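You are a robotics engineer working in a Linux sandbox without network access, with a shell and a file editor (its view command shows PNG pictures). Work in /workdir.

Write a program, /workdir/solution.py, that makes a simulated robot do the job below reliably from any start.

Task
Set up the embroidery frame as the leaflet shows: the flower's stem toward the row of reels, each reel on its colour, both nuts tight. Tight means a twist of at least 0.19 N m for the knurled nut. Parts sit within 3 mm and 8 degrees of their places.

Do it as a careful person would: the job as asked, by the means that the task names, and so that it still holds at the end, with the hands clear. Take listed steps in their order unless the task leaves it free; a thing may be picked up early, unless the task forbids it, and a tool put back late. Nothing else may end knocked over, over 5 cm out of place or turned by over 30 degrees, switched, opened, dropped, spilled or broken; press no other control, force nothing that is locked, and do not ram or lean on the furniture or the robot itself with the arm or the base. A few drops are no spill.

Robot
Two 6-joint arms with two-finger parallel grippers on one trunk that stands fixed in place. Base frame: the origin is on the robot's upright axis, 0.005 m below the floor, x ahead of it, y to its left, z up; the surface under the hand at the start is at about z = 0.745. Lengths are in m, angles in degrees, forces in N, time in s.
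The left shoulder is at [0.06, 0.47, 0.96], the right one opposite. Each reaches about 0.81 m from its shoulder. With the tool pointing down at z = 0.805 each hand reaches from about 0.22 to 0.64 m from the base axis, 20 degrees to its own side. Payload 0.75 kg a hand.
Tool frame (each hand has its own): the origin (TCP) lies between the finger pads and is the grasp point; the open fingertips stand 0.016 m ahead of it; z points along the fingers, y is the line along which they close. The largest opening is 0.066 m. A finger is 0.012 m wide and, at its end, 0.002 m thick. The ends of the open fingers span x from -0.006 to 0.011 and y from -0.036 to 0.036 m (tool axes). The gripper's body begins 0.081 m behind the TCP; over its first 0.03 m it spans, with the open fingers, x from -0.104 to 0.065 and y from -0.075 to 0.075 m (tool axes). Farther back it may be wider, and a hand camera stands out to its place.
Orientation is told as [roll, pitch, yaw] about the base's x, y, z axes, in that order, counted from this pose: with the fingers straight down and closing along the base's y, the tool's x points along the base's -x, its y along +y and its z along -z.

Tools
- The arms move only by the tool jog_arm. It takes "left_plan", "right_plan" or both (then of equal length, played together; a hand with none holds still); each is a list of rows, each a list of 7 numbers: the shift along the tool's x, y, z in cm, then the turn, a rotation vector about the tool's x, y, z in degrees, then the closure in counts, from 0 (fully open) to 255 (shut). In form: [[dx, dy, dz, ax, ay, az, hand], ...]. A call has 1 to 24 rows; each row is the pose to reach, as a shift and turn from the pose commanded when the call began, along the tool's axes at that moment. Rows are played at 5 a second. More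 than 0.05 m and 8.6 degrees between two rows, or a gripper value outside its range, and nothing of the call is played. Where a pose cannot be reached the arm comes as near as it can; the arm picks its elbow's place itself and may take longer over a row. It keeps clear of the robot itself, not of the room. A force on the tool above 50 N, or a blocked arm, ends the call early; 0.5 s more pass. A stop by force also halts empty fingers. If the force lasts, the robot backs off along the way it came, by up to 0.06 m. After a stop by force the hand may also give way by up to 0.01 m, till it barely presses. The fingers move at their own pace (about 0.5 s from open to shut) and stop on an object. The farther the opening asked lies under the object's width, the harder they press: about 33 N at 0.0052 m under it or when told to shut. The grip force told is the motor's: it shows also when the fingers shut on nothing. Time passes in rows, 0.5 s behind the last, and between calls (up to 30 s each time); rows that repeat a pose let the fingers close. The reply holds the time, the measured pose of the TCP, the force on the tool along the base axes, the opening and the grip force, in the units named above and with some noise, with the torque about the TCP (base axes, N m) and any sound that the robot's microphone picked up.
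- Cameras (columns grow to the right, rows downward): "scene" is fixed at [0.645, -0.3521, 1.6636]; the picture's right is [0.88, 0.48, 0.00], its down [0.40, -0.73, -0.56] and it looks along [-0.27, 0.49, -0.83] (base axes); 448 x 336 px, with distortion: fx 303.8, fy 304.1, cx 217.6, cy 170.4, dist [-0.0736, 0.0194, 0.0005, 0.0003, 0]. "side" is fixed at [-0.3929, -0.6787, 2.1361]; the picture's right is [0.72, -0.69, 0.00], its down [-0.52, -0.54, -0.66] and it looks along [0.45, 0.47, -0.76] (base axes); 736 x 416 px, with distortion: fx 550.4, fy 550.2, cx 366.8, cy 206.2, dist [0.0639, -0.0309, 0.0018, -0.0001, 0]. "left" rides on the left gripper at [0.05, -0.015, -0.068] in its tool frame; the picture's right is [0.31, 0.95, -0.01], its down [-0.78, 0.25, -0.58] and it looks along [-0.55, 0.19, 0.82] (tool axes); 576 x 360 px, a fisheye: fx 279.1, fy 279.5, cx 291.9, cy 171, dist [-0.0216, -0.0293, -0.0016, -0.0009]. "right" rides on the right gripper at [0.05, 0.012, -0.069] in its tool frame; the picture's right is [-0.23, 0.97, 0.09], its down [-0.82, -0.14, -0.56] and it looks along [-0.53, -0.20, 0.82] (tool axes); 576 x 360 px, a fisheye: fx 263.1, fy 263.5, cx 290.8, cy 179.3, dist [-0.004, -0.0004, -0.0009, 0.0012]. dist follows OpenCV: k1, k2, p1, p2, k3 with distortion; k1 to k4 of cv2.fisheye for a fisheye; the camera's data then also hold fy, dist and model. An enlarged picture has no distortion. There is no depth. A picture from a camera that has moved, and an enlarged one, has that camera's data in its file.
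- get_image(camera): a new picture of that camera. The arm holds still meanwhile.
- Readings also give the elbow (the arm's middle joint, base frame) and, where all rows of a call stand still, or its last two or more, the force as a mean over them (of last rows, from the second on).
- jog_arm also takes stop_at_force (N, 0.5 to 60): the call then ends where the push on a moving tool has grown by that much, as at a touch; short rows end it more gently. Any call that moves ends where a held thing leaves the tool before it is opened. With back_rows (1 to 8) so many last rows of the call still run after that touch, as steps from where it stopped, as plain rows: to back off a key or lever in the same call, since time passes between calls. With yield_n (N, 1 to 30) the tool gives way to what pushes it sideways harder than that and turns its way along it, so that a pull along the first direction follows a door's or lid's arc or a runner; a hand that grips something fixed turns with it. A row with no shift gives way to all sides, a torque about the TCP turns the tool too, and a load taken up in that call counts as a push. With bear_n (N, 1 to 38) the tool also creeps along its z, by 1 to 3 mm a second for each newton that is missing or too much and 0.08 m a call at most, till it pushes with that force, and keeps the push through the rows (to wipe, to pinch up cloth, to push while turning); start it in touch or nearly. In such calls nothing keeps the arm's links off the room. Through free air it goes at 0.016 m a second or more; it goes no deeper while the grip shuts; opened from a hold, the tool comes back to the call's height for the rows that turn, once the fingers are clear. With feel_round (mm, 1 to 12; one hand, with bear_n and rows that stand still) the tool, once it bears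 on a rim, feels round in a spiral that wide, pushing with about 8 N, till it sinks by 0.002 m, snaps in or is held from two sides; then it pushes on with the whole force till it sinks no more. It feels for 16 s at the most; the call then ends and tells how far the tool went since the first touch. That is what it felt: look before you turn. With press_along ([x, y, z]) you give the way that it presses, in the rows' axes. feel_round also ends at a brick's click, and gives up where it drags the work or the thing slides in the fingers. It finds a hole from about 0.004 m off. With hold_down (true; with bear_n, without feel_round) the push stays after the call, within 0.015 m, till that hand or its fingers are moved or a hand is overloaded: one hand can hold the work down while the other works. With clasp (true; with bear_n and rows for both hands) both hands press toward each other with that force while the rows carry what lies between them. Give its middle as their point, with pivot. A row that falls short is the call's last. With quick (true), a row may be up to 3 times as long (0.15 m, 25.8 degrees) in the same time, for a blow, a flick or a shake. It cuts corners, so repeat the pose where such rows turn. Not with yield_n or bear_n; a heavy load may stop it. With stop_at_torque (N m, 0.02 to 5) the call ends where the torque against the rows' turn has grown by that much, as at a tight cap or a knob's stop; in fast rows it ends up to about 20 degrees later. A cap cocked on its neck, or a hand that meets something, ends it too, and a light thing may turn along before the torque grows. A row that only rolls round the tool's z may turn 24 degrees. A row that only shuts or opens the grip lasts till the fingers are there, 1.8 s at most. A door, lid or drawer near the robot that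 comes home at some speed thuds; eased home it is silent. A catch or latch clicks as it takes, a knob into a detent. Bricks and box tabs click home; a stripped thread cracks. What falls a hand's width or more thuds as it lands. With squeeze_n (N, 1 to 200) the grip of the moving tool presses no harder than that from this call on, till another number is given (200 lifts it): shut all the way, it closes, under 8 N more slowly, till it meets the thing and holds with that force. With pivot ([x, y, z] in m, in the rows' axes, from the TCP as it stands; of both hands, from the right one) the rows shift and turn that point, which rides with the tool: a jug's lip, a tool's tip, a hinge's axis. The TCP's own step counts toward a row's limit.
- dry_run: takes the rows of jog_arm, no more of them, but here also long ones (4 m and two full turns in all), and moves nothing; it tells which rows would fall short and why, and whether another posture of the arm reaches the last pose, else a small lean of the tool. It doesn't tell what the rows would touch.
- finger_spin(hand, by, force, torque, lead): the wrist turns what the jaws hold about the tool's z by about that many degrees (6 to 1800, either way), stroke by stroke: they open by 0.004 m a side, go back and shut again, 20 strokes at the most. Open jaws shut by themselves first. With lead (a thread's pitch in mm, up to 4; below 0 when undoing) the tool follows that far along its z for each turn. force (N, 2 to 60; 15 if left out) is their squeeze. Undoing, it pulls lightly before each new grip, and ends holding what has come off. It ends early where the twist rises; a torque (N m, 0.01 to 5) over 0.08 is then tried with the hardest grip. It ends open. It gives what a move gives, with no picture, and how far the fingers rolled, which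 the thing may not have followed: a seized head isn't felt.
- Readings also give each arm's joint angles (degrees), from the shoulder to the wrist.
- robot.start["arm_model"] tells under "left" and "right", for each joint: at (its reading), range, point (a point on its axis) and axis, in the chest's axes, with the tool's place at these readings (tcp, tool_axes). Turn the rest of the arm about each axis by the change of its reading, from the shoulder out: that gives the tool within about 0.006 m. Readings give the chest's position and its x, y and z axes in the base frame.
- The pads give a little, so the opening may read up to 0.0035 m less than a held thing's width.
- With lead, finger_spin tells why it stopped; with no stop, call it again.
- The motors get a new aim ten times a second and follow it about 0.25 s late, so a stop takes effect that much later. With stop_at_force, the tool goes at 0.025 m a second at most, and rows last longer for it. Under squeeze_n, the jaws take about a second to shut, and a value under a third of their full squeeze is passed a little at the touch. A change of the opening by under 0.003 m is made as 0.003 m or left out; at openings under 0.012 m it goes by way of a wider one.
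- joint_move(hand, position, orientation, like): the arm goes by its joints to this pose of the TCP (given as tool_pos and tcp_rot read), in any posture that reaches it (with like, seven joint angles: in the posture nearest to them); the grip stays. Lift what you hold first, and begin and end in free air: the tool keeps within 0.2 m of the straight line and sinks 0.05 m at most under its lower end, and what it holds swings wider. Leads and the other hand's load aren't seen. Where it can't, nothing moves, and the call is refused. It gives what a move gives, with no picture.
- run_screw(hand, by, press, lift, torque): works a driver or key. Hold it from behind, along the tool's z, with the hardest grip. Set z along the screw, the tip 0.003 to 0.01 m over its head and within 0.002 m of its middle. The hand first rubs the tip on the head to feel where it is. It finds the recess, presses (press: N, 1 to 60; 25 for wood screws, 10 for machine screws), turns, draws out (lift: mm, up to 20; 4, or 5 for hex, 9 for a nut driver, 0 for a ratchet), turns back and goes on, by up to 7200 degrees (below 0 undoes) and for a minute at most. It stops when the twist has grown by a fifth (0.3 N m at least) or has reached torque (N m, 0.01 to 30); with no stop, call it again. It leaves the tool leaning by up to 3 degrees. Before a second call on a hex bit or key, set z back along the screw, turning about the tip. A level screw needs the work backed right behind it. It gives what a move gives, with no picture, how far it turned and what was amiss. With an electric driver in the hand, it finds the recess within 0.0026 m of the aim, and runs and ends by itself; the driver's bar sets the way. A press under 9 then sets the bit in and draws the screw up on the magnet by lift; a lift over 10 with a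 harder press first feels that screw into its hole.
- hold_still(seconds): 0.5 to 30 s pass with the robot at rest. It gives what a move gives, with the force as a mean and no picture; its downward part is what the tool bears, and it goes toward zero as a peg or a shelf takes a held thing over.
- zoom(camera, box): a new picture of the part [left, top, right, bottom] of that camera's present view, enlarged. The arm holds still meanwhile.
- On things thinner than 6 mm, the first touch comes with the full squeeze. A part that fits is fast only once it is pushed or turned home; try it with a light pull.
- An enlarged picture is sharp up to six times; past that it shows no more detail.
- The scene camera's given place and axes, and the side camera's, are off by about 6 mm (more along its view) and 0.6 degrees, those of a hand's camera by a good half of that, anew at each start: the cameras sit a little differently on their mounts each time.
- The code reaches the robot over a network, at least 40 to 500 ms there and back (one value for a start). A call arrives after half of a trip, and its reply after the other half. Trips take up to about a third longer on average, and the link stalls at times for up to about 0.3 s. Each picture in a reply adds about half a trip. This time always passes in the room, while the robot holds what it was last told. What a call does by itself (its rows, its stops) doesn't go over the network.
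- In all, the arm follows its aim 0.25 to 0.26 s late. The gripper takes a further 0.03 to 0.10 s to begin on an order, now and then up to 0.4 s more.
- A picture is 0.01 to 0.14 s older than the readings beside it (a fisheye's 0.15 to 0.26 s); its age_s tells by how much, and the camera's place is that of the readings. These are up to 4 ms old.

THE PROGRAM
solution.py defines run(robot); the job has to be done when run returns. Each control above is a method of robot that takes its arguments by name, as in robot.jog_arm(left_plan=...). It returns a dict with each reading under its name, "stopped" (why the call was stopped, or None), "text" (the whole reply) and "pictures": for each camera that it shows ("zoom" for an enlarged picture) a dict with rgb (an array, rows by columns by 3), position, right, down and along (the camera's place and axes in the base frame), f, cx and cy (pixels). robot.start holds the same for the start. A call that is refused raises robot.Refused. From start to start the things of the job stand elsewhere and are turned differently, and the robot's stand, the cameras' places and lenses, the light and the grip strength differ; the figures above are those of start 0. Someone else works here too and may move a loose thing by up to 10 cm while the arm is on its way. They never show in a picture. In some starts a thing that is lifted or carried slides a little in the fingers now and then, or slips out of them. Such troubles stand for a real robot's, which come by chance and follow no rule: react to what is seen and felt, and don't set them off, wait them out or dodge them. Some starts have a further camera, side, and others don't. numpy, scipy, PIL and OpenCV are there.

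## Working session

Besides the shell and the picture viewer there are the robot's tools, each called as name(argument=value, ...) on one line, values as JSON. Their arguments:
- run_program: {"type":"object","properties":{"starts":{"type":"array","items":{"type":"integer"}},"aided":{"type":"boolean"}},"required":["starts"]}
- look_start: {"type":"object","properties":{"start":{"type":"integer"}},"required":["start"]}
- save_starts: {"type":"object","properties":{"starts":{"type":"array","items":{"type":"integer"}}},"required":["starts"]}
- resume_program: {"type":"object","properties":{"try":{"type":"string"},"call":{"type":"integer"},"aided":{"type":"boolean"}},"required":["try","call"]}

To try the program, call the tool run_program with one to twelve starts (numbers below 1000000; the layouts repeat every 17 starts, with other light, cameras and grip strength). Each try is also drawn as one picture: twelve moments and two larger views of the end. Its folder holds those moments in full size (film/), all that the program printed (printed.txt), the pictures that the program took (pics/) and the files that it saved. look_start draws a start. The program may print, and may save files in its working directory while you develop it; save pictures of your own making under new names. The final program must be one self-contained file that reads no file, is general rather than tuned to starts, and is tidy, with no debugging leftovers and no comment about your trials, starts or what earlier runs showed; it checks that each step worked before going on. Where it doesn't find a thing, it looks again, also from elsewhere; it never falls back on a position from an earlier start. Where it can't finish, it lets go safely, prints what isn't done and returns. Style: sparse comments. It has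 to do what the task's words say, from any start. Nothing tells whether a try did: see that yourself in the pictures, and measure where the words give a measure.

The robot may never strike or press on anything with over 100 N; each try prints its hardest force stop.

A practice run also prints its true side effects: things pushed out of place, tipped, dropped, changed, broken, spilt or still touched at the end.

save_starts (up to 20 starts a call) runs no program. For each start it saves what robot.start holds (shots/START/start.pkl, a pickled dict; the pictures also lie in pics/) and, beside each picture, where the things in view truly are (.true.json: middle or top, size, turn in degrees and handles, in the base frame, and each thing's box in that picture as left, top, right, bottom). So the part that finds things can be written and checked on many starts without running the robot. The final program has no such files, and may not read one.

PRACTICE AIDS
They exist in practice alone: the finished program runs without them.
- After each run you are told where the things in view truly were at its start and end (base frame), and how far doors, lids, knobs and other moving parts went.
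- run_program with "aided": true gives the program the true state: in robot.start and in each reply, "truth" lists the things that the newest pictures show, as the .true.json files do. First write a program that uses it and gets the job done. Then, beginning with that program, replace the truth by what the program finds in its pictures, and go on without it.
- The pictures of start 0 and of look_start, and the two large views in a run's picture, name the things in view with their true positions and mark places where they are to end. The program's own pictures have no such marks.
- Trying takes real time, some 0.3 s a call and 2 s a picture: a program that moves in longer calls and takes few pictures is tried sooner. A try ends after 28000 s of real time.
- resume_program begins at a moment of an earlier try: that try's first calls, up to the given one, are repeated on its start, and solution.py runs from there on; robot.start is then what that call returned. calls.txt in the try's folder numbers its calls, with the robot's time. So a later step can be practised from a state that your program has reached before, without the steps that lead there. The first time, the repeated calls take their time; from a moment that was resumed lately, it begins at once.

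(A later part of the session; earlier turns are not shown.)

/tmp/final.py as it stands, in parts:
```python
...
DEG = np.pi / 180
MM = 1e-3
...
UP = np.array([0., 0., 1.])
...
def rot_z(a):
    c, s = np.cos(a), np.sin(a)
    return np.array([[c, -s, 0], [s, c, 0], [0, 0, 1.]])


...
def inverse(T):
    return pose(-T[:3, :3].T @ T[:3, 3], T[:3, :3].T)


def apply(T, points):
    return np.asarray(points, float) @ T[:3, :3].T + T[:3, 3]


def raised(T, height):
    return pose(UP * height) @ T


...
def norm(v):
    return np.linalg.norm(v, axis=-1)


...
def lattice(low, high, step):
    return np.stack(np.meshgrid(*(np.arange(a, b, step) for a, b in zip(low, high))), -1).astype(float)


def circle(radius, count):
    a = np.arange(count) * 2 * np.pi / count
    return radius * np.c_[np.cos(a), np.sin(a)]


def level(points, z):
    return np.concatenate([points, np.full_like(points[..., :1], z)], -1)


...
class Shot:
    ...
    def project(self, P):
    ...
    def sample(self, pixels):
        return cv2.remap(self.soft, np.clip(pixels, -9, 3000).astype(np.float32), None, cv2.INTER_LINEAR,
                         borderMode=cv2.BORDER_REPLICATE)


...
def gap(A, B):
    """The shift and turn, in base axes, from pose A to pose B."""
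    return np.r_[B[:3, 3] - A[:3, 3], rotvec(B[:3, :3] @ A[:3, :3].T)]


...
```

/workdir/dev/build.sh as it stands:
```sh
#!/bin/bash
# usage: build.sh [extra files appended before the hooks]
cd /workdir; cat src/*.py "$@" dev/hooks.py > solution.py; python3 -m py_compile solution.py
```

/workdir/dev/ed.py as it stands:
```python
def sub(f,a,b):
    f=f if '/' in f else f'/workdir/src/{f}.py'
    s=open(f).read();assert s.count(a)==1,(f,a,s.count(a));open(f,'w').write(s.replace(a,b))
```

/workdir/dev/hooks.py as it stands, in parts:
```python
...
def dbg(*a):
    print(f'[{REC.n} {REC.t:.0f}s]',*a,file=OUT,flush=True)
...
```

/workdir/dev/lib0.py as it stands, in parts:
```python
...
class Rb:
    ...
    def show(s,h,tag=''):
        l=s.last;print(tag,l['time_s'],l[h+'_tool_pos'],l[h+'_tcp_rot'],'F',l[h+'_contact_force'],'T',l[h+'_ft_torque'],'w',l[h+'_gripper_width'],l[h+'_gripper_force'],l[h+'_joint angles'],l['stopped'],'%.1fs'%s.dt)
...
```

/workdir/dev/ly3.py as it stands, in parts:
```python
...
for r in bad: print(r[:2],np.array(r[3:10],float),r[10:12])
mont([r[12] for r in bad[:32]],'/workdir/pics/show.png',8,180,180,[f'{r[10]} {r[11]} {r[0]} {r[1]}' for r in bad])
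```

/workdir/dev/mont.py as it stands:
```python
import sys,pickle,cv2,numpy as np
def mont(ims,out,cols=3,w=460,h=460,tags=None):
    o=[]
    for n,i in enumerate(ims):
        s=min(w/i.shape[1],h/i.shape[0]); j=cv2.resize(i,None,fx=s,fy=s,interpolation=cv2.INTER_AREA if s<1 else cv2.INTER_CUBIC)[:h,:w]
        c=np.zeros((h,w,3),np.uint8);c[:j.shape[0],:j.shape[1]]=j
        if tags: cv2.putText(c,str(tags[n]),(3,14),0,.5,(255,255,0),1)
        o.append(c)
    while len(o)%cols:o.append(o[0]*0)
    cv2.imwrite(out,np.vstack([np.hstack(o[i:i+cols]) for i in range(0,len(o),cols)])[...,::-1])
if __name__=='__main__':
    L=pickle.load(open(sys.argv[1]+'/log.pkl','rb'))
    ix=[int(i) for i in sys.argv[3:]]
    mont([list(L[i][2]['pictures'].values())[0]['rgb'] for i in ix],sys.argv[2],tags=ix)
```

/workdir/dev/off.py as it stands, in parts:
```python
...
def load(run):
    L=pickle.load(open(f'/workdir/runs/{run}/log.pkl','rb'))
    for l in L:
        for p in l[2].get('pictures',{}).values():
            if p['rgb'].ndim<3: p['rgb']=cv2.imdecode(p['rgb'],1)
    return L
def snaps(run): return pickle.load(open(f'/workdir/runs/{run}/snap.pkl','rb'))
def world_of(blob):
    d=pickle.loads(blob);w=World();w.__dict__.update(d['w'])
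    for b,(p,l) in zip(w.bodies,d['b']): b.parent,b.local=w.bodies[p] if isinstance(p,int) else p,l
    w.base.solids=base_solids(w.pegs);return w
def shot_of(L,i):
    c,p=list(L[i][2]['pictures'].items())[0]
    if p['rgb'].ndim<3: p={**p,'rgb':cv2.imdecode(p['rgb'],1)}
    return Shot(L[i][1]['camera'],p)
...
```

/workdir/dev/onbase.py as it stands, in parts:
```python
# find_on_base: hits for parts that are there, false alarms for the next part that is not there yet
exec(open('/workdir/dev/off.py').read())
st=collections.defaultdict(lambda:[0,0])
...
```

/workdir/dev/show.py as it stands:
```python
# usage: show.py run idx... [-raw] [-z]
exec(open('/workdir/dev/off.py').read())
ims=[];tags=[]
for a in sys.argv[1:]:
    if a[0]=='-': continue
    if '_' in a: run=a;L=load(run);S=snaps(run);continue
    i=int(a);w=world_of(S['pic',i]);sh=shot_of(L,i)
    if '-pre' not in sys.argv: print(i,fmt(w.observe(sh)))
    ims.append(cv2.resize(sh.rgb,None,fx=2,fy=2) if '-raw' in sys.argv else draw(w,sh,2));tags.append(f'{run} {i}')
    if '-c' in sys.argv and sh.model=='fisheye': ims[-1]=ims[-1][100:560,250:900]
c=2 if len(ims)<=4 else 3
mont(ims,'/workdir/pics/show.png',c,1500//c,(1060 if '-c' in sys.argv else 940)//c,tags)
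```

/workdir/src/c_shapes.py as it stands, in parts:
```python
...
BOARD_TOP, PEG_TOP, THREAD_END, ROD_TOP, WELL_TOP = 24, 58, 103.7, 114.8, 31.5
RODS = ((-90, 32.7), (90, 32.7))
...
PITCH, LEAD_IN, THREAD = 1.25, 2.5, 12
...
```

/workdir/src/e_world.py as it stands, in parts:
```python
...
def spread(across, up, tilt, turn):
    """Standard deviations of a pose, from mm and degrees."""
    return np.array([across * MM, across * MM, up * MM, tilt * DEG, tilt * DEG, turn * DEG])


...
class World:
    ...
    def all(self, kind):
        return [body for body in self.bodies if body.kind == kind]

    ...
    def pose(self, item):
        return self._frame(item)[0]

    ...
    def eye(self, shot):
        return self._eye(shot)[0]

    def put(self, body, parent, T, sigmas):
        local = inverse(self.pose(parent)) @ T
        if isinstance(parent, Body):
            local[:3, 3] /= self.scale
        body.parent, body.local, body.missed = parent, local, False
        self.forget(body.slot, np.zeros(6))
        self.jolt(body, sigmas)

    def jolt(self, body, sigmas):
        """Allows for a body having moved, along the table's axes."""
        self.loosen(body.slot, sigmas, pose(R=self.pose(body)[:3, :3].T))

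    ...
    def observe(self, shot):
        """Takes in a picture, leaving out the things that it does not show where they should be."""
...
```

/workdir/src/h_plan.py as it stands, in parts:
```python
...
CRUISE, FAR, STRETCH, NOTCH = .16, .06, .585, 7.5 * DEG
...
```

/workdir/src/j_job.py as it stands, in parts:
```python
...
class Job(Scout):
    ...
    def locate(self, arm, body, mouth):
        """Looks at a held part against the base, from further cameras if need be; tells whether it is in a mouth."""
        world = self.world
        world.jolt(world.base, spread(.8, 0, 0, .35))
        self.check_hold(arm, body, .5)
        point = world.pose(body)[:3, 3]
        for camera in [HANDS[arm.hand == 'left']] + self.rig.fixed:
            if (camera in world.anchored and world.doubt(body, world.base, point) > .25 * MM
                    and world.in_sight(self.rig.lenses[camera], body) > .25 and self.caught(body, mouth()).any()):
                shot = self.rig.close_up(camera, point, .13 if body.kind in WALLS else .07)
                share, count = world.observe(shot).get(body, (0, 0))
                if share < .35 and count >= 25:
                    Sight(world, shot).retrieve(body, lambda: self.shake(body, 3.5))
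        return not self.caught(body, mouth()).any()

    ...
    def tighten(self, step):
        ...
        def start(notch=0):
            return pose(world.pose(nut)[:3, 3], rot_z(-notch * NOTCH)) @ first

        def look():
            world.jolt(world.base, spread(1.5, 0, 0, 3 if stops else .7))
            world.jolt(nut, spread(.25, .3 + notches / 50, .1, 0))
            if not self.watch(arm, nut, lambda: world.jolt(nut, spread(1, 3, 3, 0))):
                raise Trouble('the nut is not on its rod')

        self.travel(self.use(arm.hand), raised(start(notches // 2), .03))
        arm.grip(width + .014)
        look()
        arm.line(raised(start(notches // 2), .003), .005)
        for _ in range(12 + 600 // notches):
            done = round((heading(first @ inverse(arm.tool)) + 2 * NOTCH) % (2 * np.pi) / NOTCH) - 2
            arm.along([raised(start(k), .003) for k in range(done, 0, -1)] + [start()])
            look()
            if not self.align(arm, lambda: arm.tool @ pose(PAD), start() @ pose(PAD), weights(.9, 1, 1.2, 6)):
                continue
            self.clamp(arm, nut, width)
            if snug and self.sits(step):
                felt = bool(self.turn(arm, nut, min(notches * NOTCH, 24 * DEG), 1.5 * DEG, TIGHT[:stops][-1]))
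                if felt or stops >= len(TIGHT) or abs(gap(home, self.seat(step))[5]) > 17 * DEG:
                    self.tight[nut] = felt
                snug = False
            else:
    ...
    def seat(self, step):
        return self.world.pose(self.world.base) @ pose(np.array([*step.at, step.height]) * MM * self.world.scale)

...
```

```bash
cd /workdir && export OMP_NUM_THREADS=1 OPENBLAS_NUM_THREADS=1; cat > /tmp/nr.py <<'E'
exec(open('/workdir/dev/off.py').read())
D=[]
for run in sorted(glob.glob('/workdir/runs/034_*')+glob.glob('/workdir/runs/027_*')):
    L=pickle.load(open(f'{run}/log.pkl','rb'));S=snaps(run.split('/')[-1]);cnt=collections.Counter()
    for i in [i for k,i in S if k=='pic' and L[i][0]=='get_image' and i>300][::-1]:
        w=world_of(S['pic',i])
        if not w.base.known: continue
        cam=L[i][1]['camera'];eye=w.pose(cam)@w.mount[cam]
        for k,b in enumerate(w.all('nut')):
            if b.known and b.parent is w.base and norm(gap(eye,w.pose(b))[:3])<.115:
                ts=[t for t in L[i][2]['truth'] if t['name']=='knurled nut'];tb=[t for t in L[i][2]['truth'] if t['name']=='clamp ring']
                if not ts or not tb: continue
                cnt[k]+=1
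                if cnt[k]%5!=1 or cnt[k]>12: continue
                t=min(ts,key=lambda t:norm(t['centre']-w.pose(b)[:3,3]))
                z=(BOARD_TOP+50+20.4+5-7.5)*MM*w.scale+t['centre'][2]-tb[0]['centre'][2]
                D.append((run[-12:],i,k,S['pic',i],L[i],z))
pickle.dump(D,open('/tmp/nutD.pkl','wb'));print(len(D))
E
python3 /tmp/nr.py; cat > /tmp/nr2.py <<'E'
exec(open('/workdir/dev/off.py').read())
D=pickle.load(open('/tmp/nutD.pkl','rb'));rows=[];ims=[]
for run,i,k,blob,l,z in D:
    w=world_of(blob);b=w.all('nut')[k];sh=shot_of([l],0)
    T=inverse(w.pose(w.base))@w.pose(b)
    w.put(b,w.base,w.pose(w.base)@pose([*T[:2,3],z]),spread(.7,0,0,0));w.observe(sh)
    e=w.eye(sh);T=w.pose(b);v=e[:3,3]-apply(T,UP*.015);el=np.arcsin(v[2]/norm(v))/DEG
    P=pose(T[:3,3],rot_z(np.arctan2(v[1],v[0])))
    g=lattice([-18,-18],[18,18],.25)
    im=sh.sample(sh.project(apply(inverse(e)@P,level(g,15)*MM*w.scale))).clip(0,255).astype(np.uint8).copy()
    for a in circle(12,16): cv2.circle(im,tuple(np.round((a+18)*4).astype(int)),1,(255,0,0),-1)
    rows.append((el,im,run[-3:]))
rows.sort(key=lambda r:r[0]);rows=rows[::len(rows)//40+1]
mont([r[1] for r in rows],'/workdir/pics/show.png',10,144,144,['%.0f %s'%(r[0],r[2]) for r in rows])
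E
python3 /tmp/nr2.py
```

```text
124
```

View /workdir/pics/show.png

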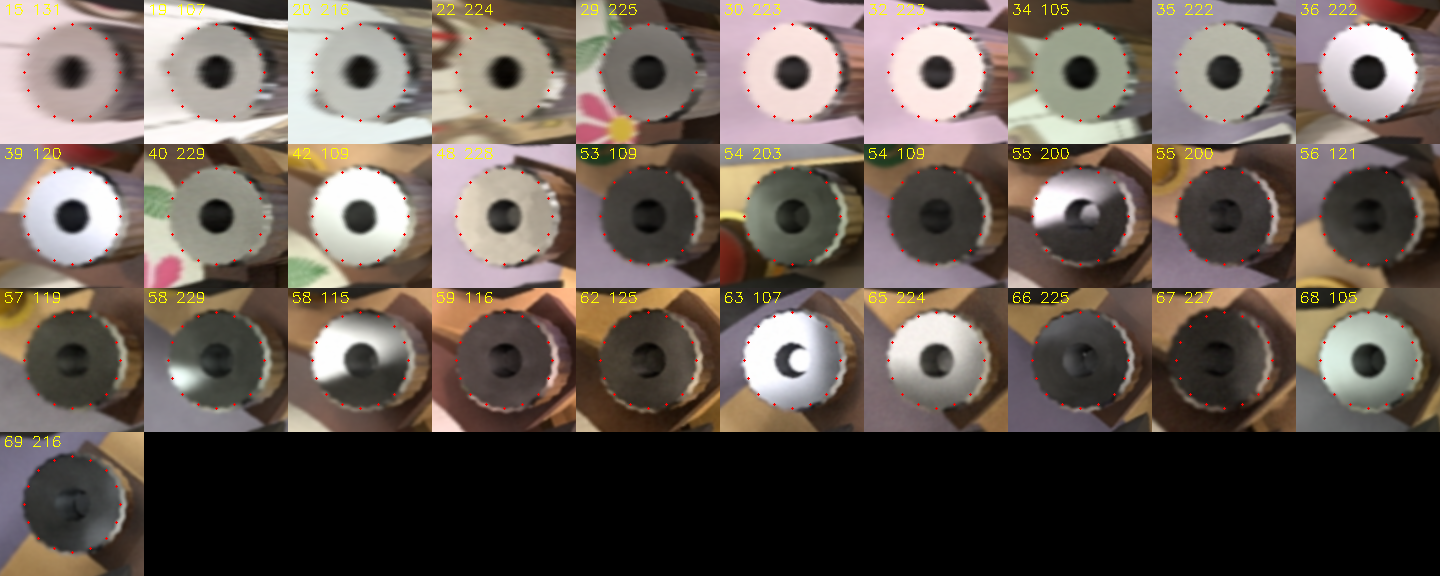

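```bash
cd /workdir && export OMP_NUM_THREADS=1 OPENBLAS_NUM_THREADS=1; cat > dev/nutz.py <<'E'
# per nut: estimated offset from the seat (radial, z) and z error at the last looks of tightening
exec(open('/workdir/dev/off.py').read())
for run in sorted(sum((glob.glob(f'/workdir/runs/{p}*') for p in sys.argv[1:]),[])):
    L=pickle.load(open(f'{run}/log.pkl','rb'));S=snaps(run.split('/')[-1]);out={0:[],1:[]}
    for i in [i for k,i in S if k=='pic' and L[i][0]=='get_image']:
        w=world_of(S['pic',i])
        if not w.base.known: continue
        cam=L[i][1]['camera'];eye=w.pose(cam)@w.mount[cam]
        for k,b in enumerate(w.all('nut')):
            if b.known and b.parent is w.base and norm(gap(eye,w.pose(b))[:3])<.115:
                ts=[t for t in L[i][2].get('truth',[]) if t['name']=='knurled nut'];tb=[t for t in L[i][2].get('truth',[]) if t['name']=='clamp ring']
                if not ts or not tb: continue
                t=min(ts,key=lambda t:norm(t['centre']-w.pose(b)[:3,3]))
                z=(BOARD_TOP+50+20.4+5-7.5)*MM*w.scale+t['centre'][2]-tb[0]['centre'][2]
                T=inverse(w.pose(w.base))@w.pose(b)
                out[k].append((norm(T[:2,3]-np.array(RODS[k])*MM*w.scale)/MM,(T[2,3]-z)/MM))
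    print(run[-12:],*['| n %2d xy %.1f zerr %.1f..%.1f end %.1f'%(len(o),max(a for a,b in o),min(b for a,b in o),max(b for a,b in o),o[-1][1]) for o in out.values() if o])
E
python3 dev/nutz.py 034; python3 dev/show.py -c 034_start227 571 582 643 740
```

```text
034_start200 | n  7 xy 0.2 zerr -0.1..1.7 end 0.0 | n 13 xy 0.7 zerr -1.5..1.2 end -1.5
034_start203 | n  9 xy 0.4 zerr -0.9..2.4 end -0.9 | n 11 xy 0.7 zerr -0.2..1.9 end -0.2
034_start216 | n 29 xy 1.2 zerr -0.4..1.3 end 0.1 | n  7 xy 0.6 zerr 1.9..3.8 end 2.6
034_start221 | n 13 xy 0.2 zerr -0.3..1.3 end -0.2 | n 14 xy 0.7 zerr -1.3..1.1 end -1.3
034_start222 | n 25 xy 0.4 zerr -0.0..1.4 end 0.4 | n 20 xy 0.7 zerr 0.2..1.3 end 0.2
034_start223 | n 26 xy 0.8 zerr -0.9..0.6 end -0.9 | n 10 xy 0.7 zerr 0.3..1.5 end 0.3
034_start224 | n 10 xy 0.5 zerr -0.1..1.9 end -0.1 | n 18 xy 0.2 zerr -0.0..1.0 end 0.1
034_start225 | n 14 xy 0.4 zerr 0.0..2.4 end 0.0 | n 23 xy 0.2 zerr 0.3..1.5 end 0.3
034_start226 | n 24 xy 0.9 zerr 0.1..1.1 end 0.3 | n  8 xy 0.3 zerr 1.2..2.4 end 1.2
034_start227 | n 10 xy 0.2 zerr 0.5..3.0 end 1.7 | n 33 xy 1.7 zerr 0.5..7.0 end 0.7
034_start228 | n 19 xy 0.7 zerr -0.1..1.3 end -0.1 | n 15 xy 1.1 zerr -0.1..1.4 end 0.8
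034_start229 | n  9 xy 0.4 zerr -0.2..1.9 end 0.9 | n 19 xy 0.7 zerr -0.1..1.4 end 0.9
571 base:0.72/76 cradle:0.51/40 ring:0.70/171 hoop:0.46/77 cushion:0.72/3 post:0.67/5 nut:0.38/46 left:0.88/112
582 base:0.78/110 cradle:0.55/58 ring:0.51/215 hoop:0.56/31 cushion:0.22/3 pink:0.84/6 green:0.68/24 yellow:0.86/21 post:0.49/8 nut:0.54/52 left:0.71/112
643 base:0.82/107 cradle:0.49/59 ring:0.52/226 hoop:0.65/30 pink:0.92/6 green:0.68/21 yellow:0.82/21 post:0.42/7 nut:0.56/47 left:0.71/112
740 base:0.86/109 cradle:0.52/60 ring:0.51/212 hoop:0.67/28 cushion:0.88/1 pink:0.72/6 green:0.72/21 yellow:0.78/21 post:0.44/8 nut:0.67/48 left:0.70/112
```

View /workdir/pics/show.png

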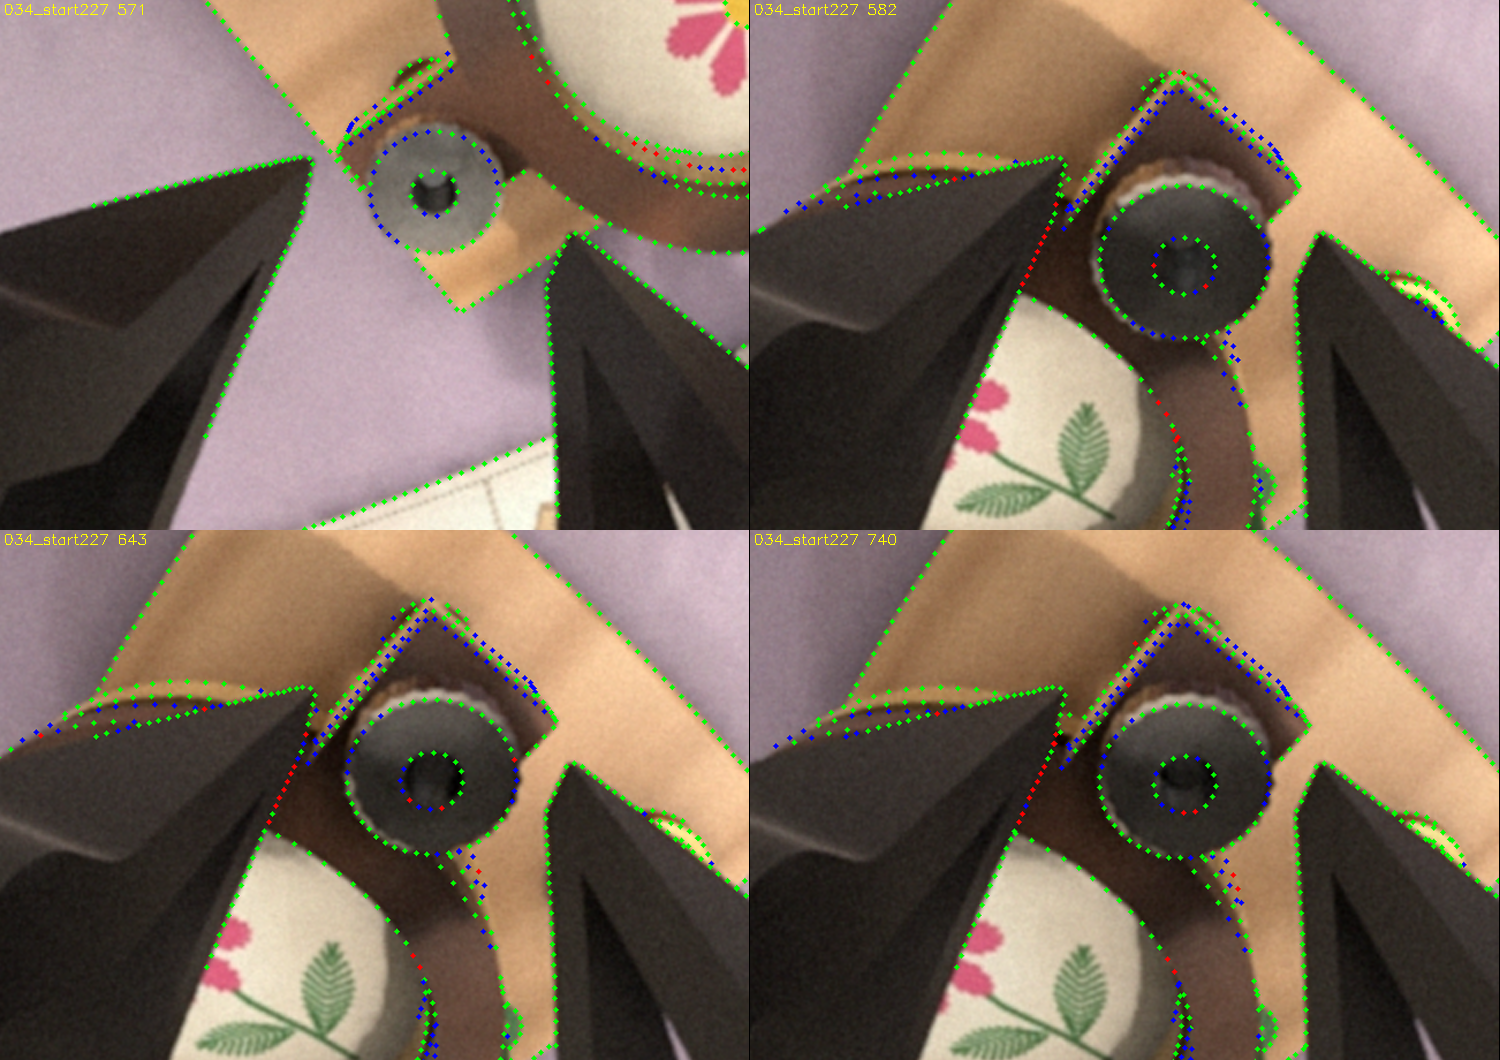

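```bash
cd /workdir && python3 - <<'E'
exec(open('/workdir/dev/ed.py').read())
sub('j_job','''        def look():
            world.jolt(world.base, spread(1.5, 0, 0, 3 if stops else .7))
            world.jolt(nut, spread(.25, .3 + notches / 50, .1, 0))
''','''        def look(sunk=0.):
            height = max(gap(self.seat(step), world.pose(nut))[2] - sunk * MM, 0)
            world.put(nut, world.base, raised(self.seat(step), height), spread(.4, .7, .3, 0))
            world.jolt(world.base, spread(1.5, 0, 0, 3 if stops else .7))
''')
sub('j_job',''' + [start()])
            look()
''',''' + [start()])
            look(PITCH * done * NOTCH / (2 * np.pi) + bool(stops))
''')
E
awk -F'[][ ]' '$2>=380 && $2<=396' runs/034_start221/dbg.txt | sed 's/ [0-9]*s\]/]/; s/  */ /g' | cut -c1-150 | tail -24;  awk -F'[][ ]' '$2>=150 && $2<=180' runs/034_start227/dbg.txt | grep -v "moved\|nudge" | sed 's/ [0-9]*s\]/]/; s/  */ /g; s/ \(crad\|ring\|nut\|pink\|gree\|yell\|post\|righ\|left\|hoop\):[0-9./]*//g' | cut -c1-150
```

```text
[380] carry nut left cost 0.0 tilt -0 True [0.483, 0.274, 0.851] tips 0 0 w 0.024
[381] moved right 6 miss [ 0.3 -0.1 -0.2 -0.2 -0.1 -0.5] F [-0.2, -1.1, -7.0]
[382] moved right 23 miss [ 1.7 0. 0.6 0.1 -0.3 -0. ] F [8.8, -0.3, 4.0]
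[383] grip right 66.0 -> 65.7 0.1
[385] moved left 33 miss [-0.6 -2.6 -0.3 0. -0.2 -0.2] F [0.7, -3.2, 3.4]
[386] grip left 36.5 -> 36.9 0.1
[387] see left base:0.58/108 cush:0.08/1 post:0.88/3 nut:0.69/42 left:0.92/102
[388] moved left 2 miss [ 0.4 0.9 -0.2 0.1 0.2 0.1] F [0.9, -3.5, 4.1]
[389] moved left 4 miss [-0.7 2.1 -0.3 0.2 0.1 -0. ] F [1.9, -2.5, 2.9]
[389] nudge [ 0.7 -2.2 -0.7 -0.2 -0. 0. ]
[390] moved left 1 miss [-0.3 1.3 -0.9 0.4 0. -0.1] F [-1.9, 4.2, 3.6]
[390] nudge [ 0.5 -1.3 0.9 0. 0. 0. ]
[391] moved left 1 miss [-0.5 0.8 0.9 0. -0.1 -0. ] F [7.2, -15.4, -5.3]
[391] nudge [ 0.4 -0.9 -0.9 0.3 0.3 0. ]
[392] moved left 1 miss [-0.3 2.4 -1.8 0.1 -0. 0. ] F [-4.7, 8.9, 2.5]
[392] nudge [ 0.3 -2.5 1.8 0.5 0.4 0.1]
[393] moved left 1 miss [-0.2 2.4 -1.8 0.5 -0.1 -0.2] F [0.6, -1.7, -1.9]
[393] nudge [ 0.2 -2.6 1.8 0.5 0.5 0.2]
[394] moved left 1 miss [ 0. 2.3 -1.7 0.3 0.1 -0.1] F [0.9, -4.6, -1.7]
[394] nudge [ 0.1 -2.5 1.7 0.6 0.3 -0. ]
[395] moved left 1 miss [-0.1 2.3 -1.7 0.4 -0.1 -0.1] F [-1.7, 3.1, -1.3]
[395] nudge [ 0.1 -2.5 1.7 0.6 0.3 -0. ]
[396] moved left 1 miss [-0.1 2.3 -1.7 0.4 -0.1 -0.1] F [-1.9, 3.0, -1.2]
[396] TROUBLE the fingers do not get round the nut
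[150] see right cush:0.69/94 | cushion err [ 1.8 -0.4 0.6] tilt 0.2/0 doubt 0.91
[154] see right base:0.73/402 cush:0.70/94 | cushion err [ 0.3 -0.3 1.3] tilt 0.3/0 doubt 0.43
[154] enter
[156] see right base:0.64/398 cush:0.58/74 | cushion err [ 0.4 -0. 1.2] tilt 0.3/0 doubt 0.51
[157] see left z base:0.60/174 cush:0.55/42 | cushion err [0.4 0. 1.2] tilt 0.7/0 doubt 0.25
[158] see side z base:0.69/180 cush:0.32/30 | cushion err [0.3 0. 1.2] tilt 0.7/0 doubt 0.25
[158] RETRIEVE cushion True cushion err [-1.5 0.3 -4. ] tilt 4.0/0
[165] see right base:0.59/378 cush:0.16/51 | cushion err [-0.6 -0.7 -4.3] tilt 0.1/4 doubt 1.63
[165] RETRIEVE cushion True cushion err [-2.9 -3. 3. ] tilt 2.7/4
[166] see left z base:0.63/194 cush:0.06/31 | cushion err [-3. -2.9 3. ] tilt 2.7/4 doubt 0.49
[166] RETRIEVE cushion True cushion err [0.4 2.1 3.1] tilt 2.1/4
[167] see side z base:0.71/162 cush:0.34/26 | cushion err [0.4 2. 3.1] tilt 2.1/4 doubt 2.76
[167] RETRIEVE cushion True cushion err [-2.6 3.9 3.7] tilt 10.5/4
[167] thrust cushion 0.4 [0. 0.] False [1.3 1.3 4.4]
[169] see right base:0.50/367 cush:0.08/47 | cushion err [-2.8 3.6 3.2] tilt 10.4/4 doubt 1.64
[169] RETRIEVE cushion True cushion err [-2. -2.4 1.7] tilt 4.1/4
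[170] see left z base:0.63/200 cush:0.04/29 | cushion err [-2.1 -2.4 1.7] tilt 4.1/4 doubt 0.66
[170] RETRIEVE cushion True cushion err [0.6 0.3 1.4] tilt 5.1/4
[171] see side z base:0.77/160 cush:0.83/20 | cushion err [ 0.7 -0.1 1.1] tilt 4.2/4 doubt 0.23
[171] coax cushion False [ 1.3 0.1 -1.4]
[173] see right base:0.62/352 cush:0.44/64 | cushion err [ 0.7 -0.2 0.4] tilt 0.7/7 doubt 0.58
[174] see left z base:0.69/190 cush:0.25/42 | cushion err [ 0.6 -0.2 0.5] tilt 0.7/7 doubt 0.57
[174] RETRIEVE cushion True cushion err [0.9 0.3 0.8] tilt 3.9/7
```

```bash
cd /workdir && python3 - <<'E'
exec(open('/workdir/dev/ed.py').read())
sub('j_job','if share < .35 and count >= 25:','if count * (.4 - share) > 8:')
E
cat > dev/near.sh <<'E'
#!/bin/bash
# near-misses of a batch
for r in /workdir/runs/$1_*; do echo "## ${r##*/}"; awk '/surveyed/{f=1} f' $r/dbg.txt | grep "TROUBLE\|RETRIEVE\|coax\|found\|thud\|SURVEY\|REFUSED" | sed 's/ [0-9]*s\]/]/; s/  */ /g' | cut -c1-${W:-100}; done
E
chmod +x dev/near.sh; dev/build.sh dev/x_all.py; rm -rf runs/00* runs/01[0-4]*
```

```text
(no output)
```

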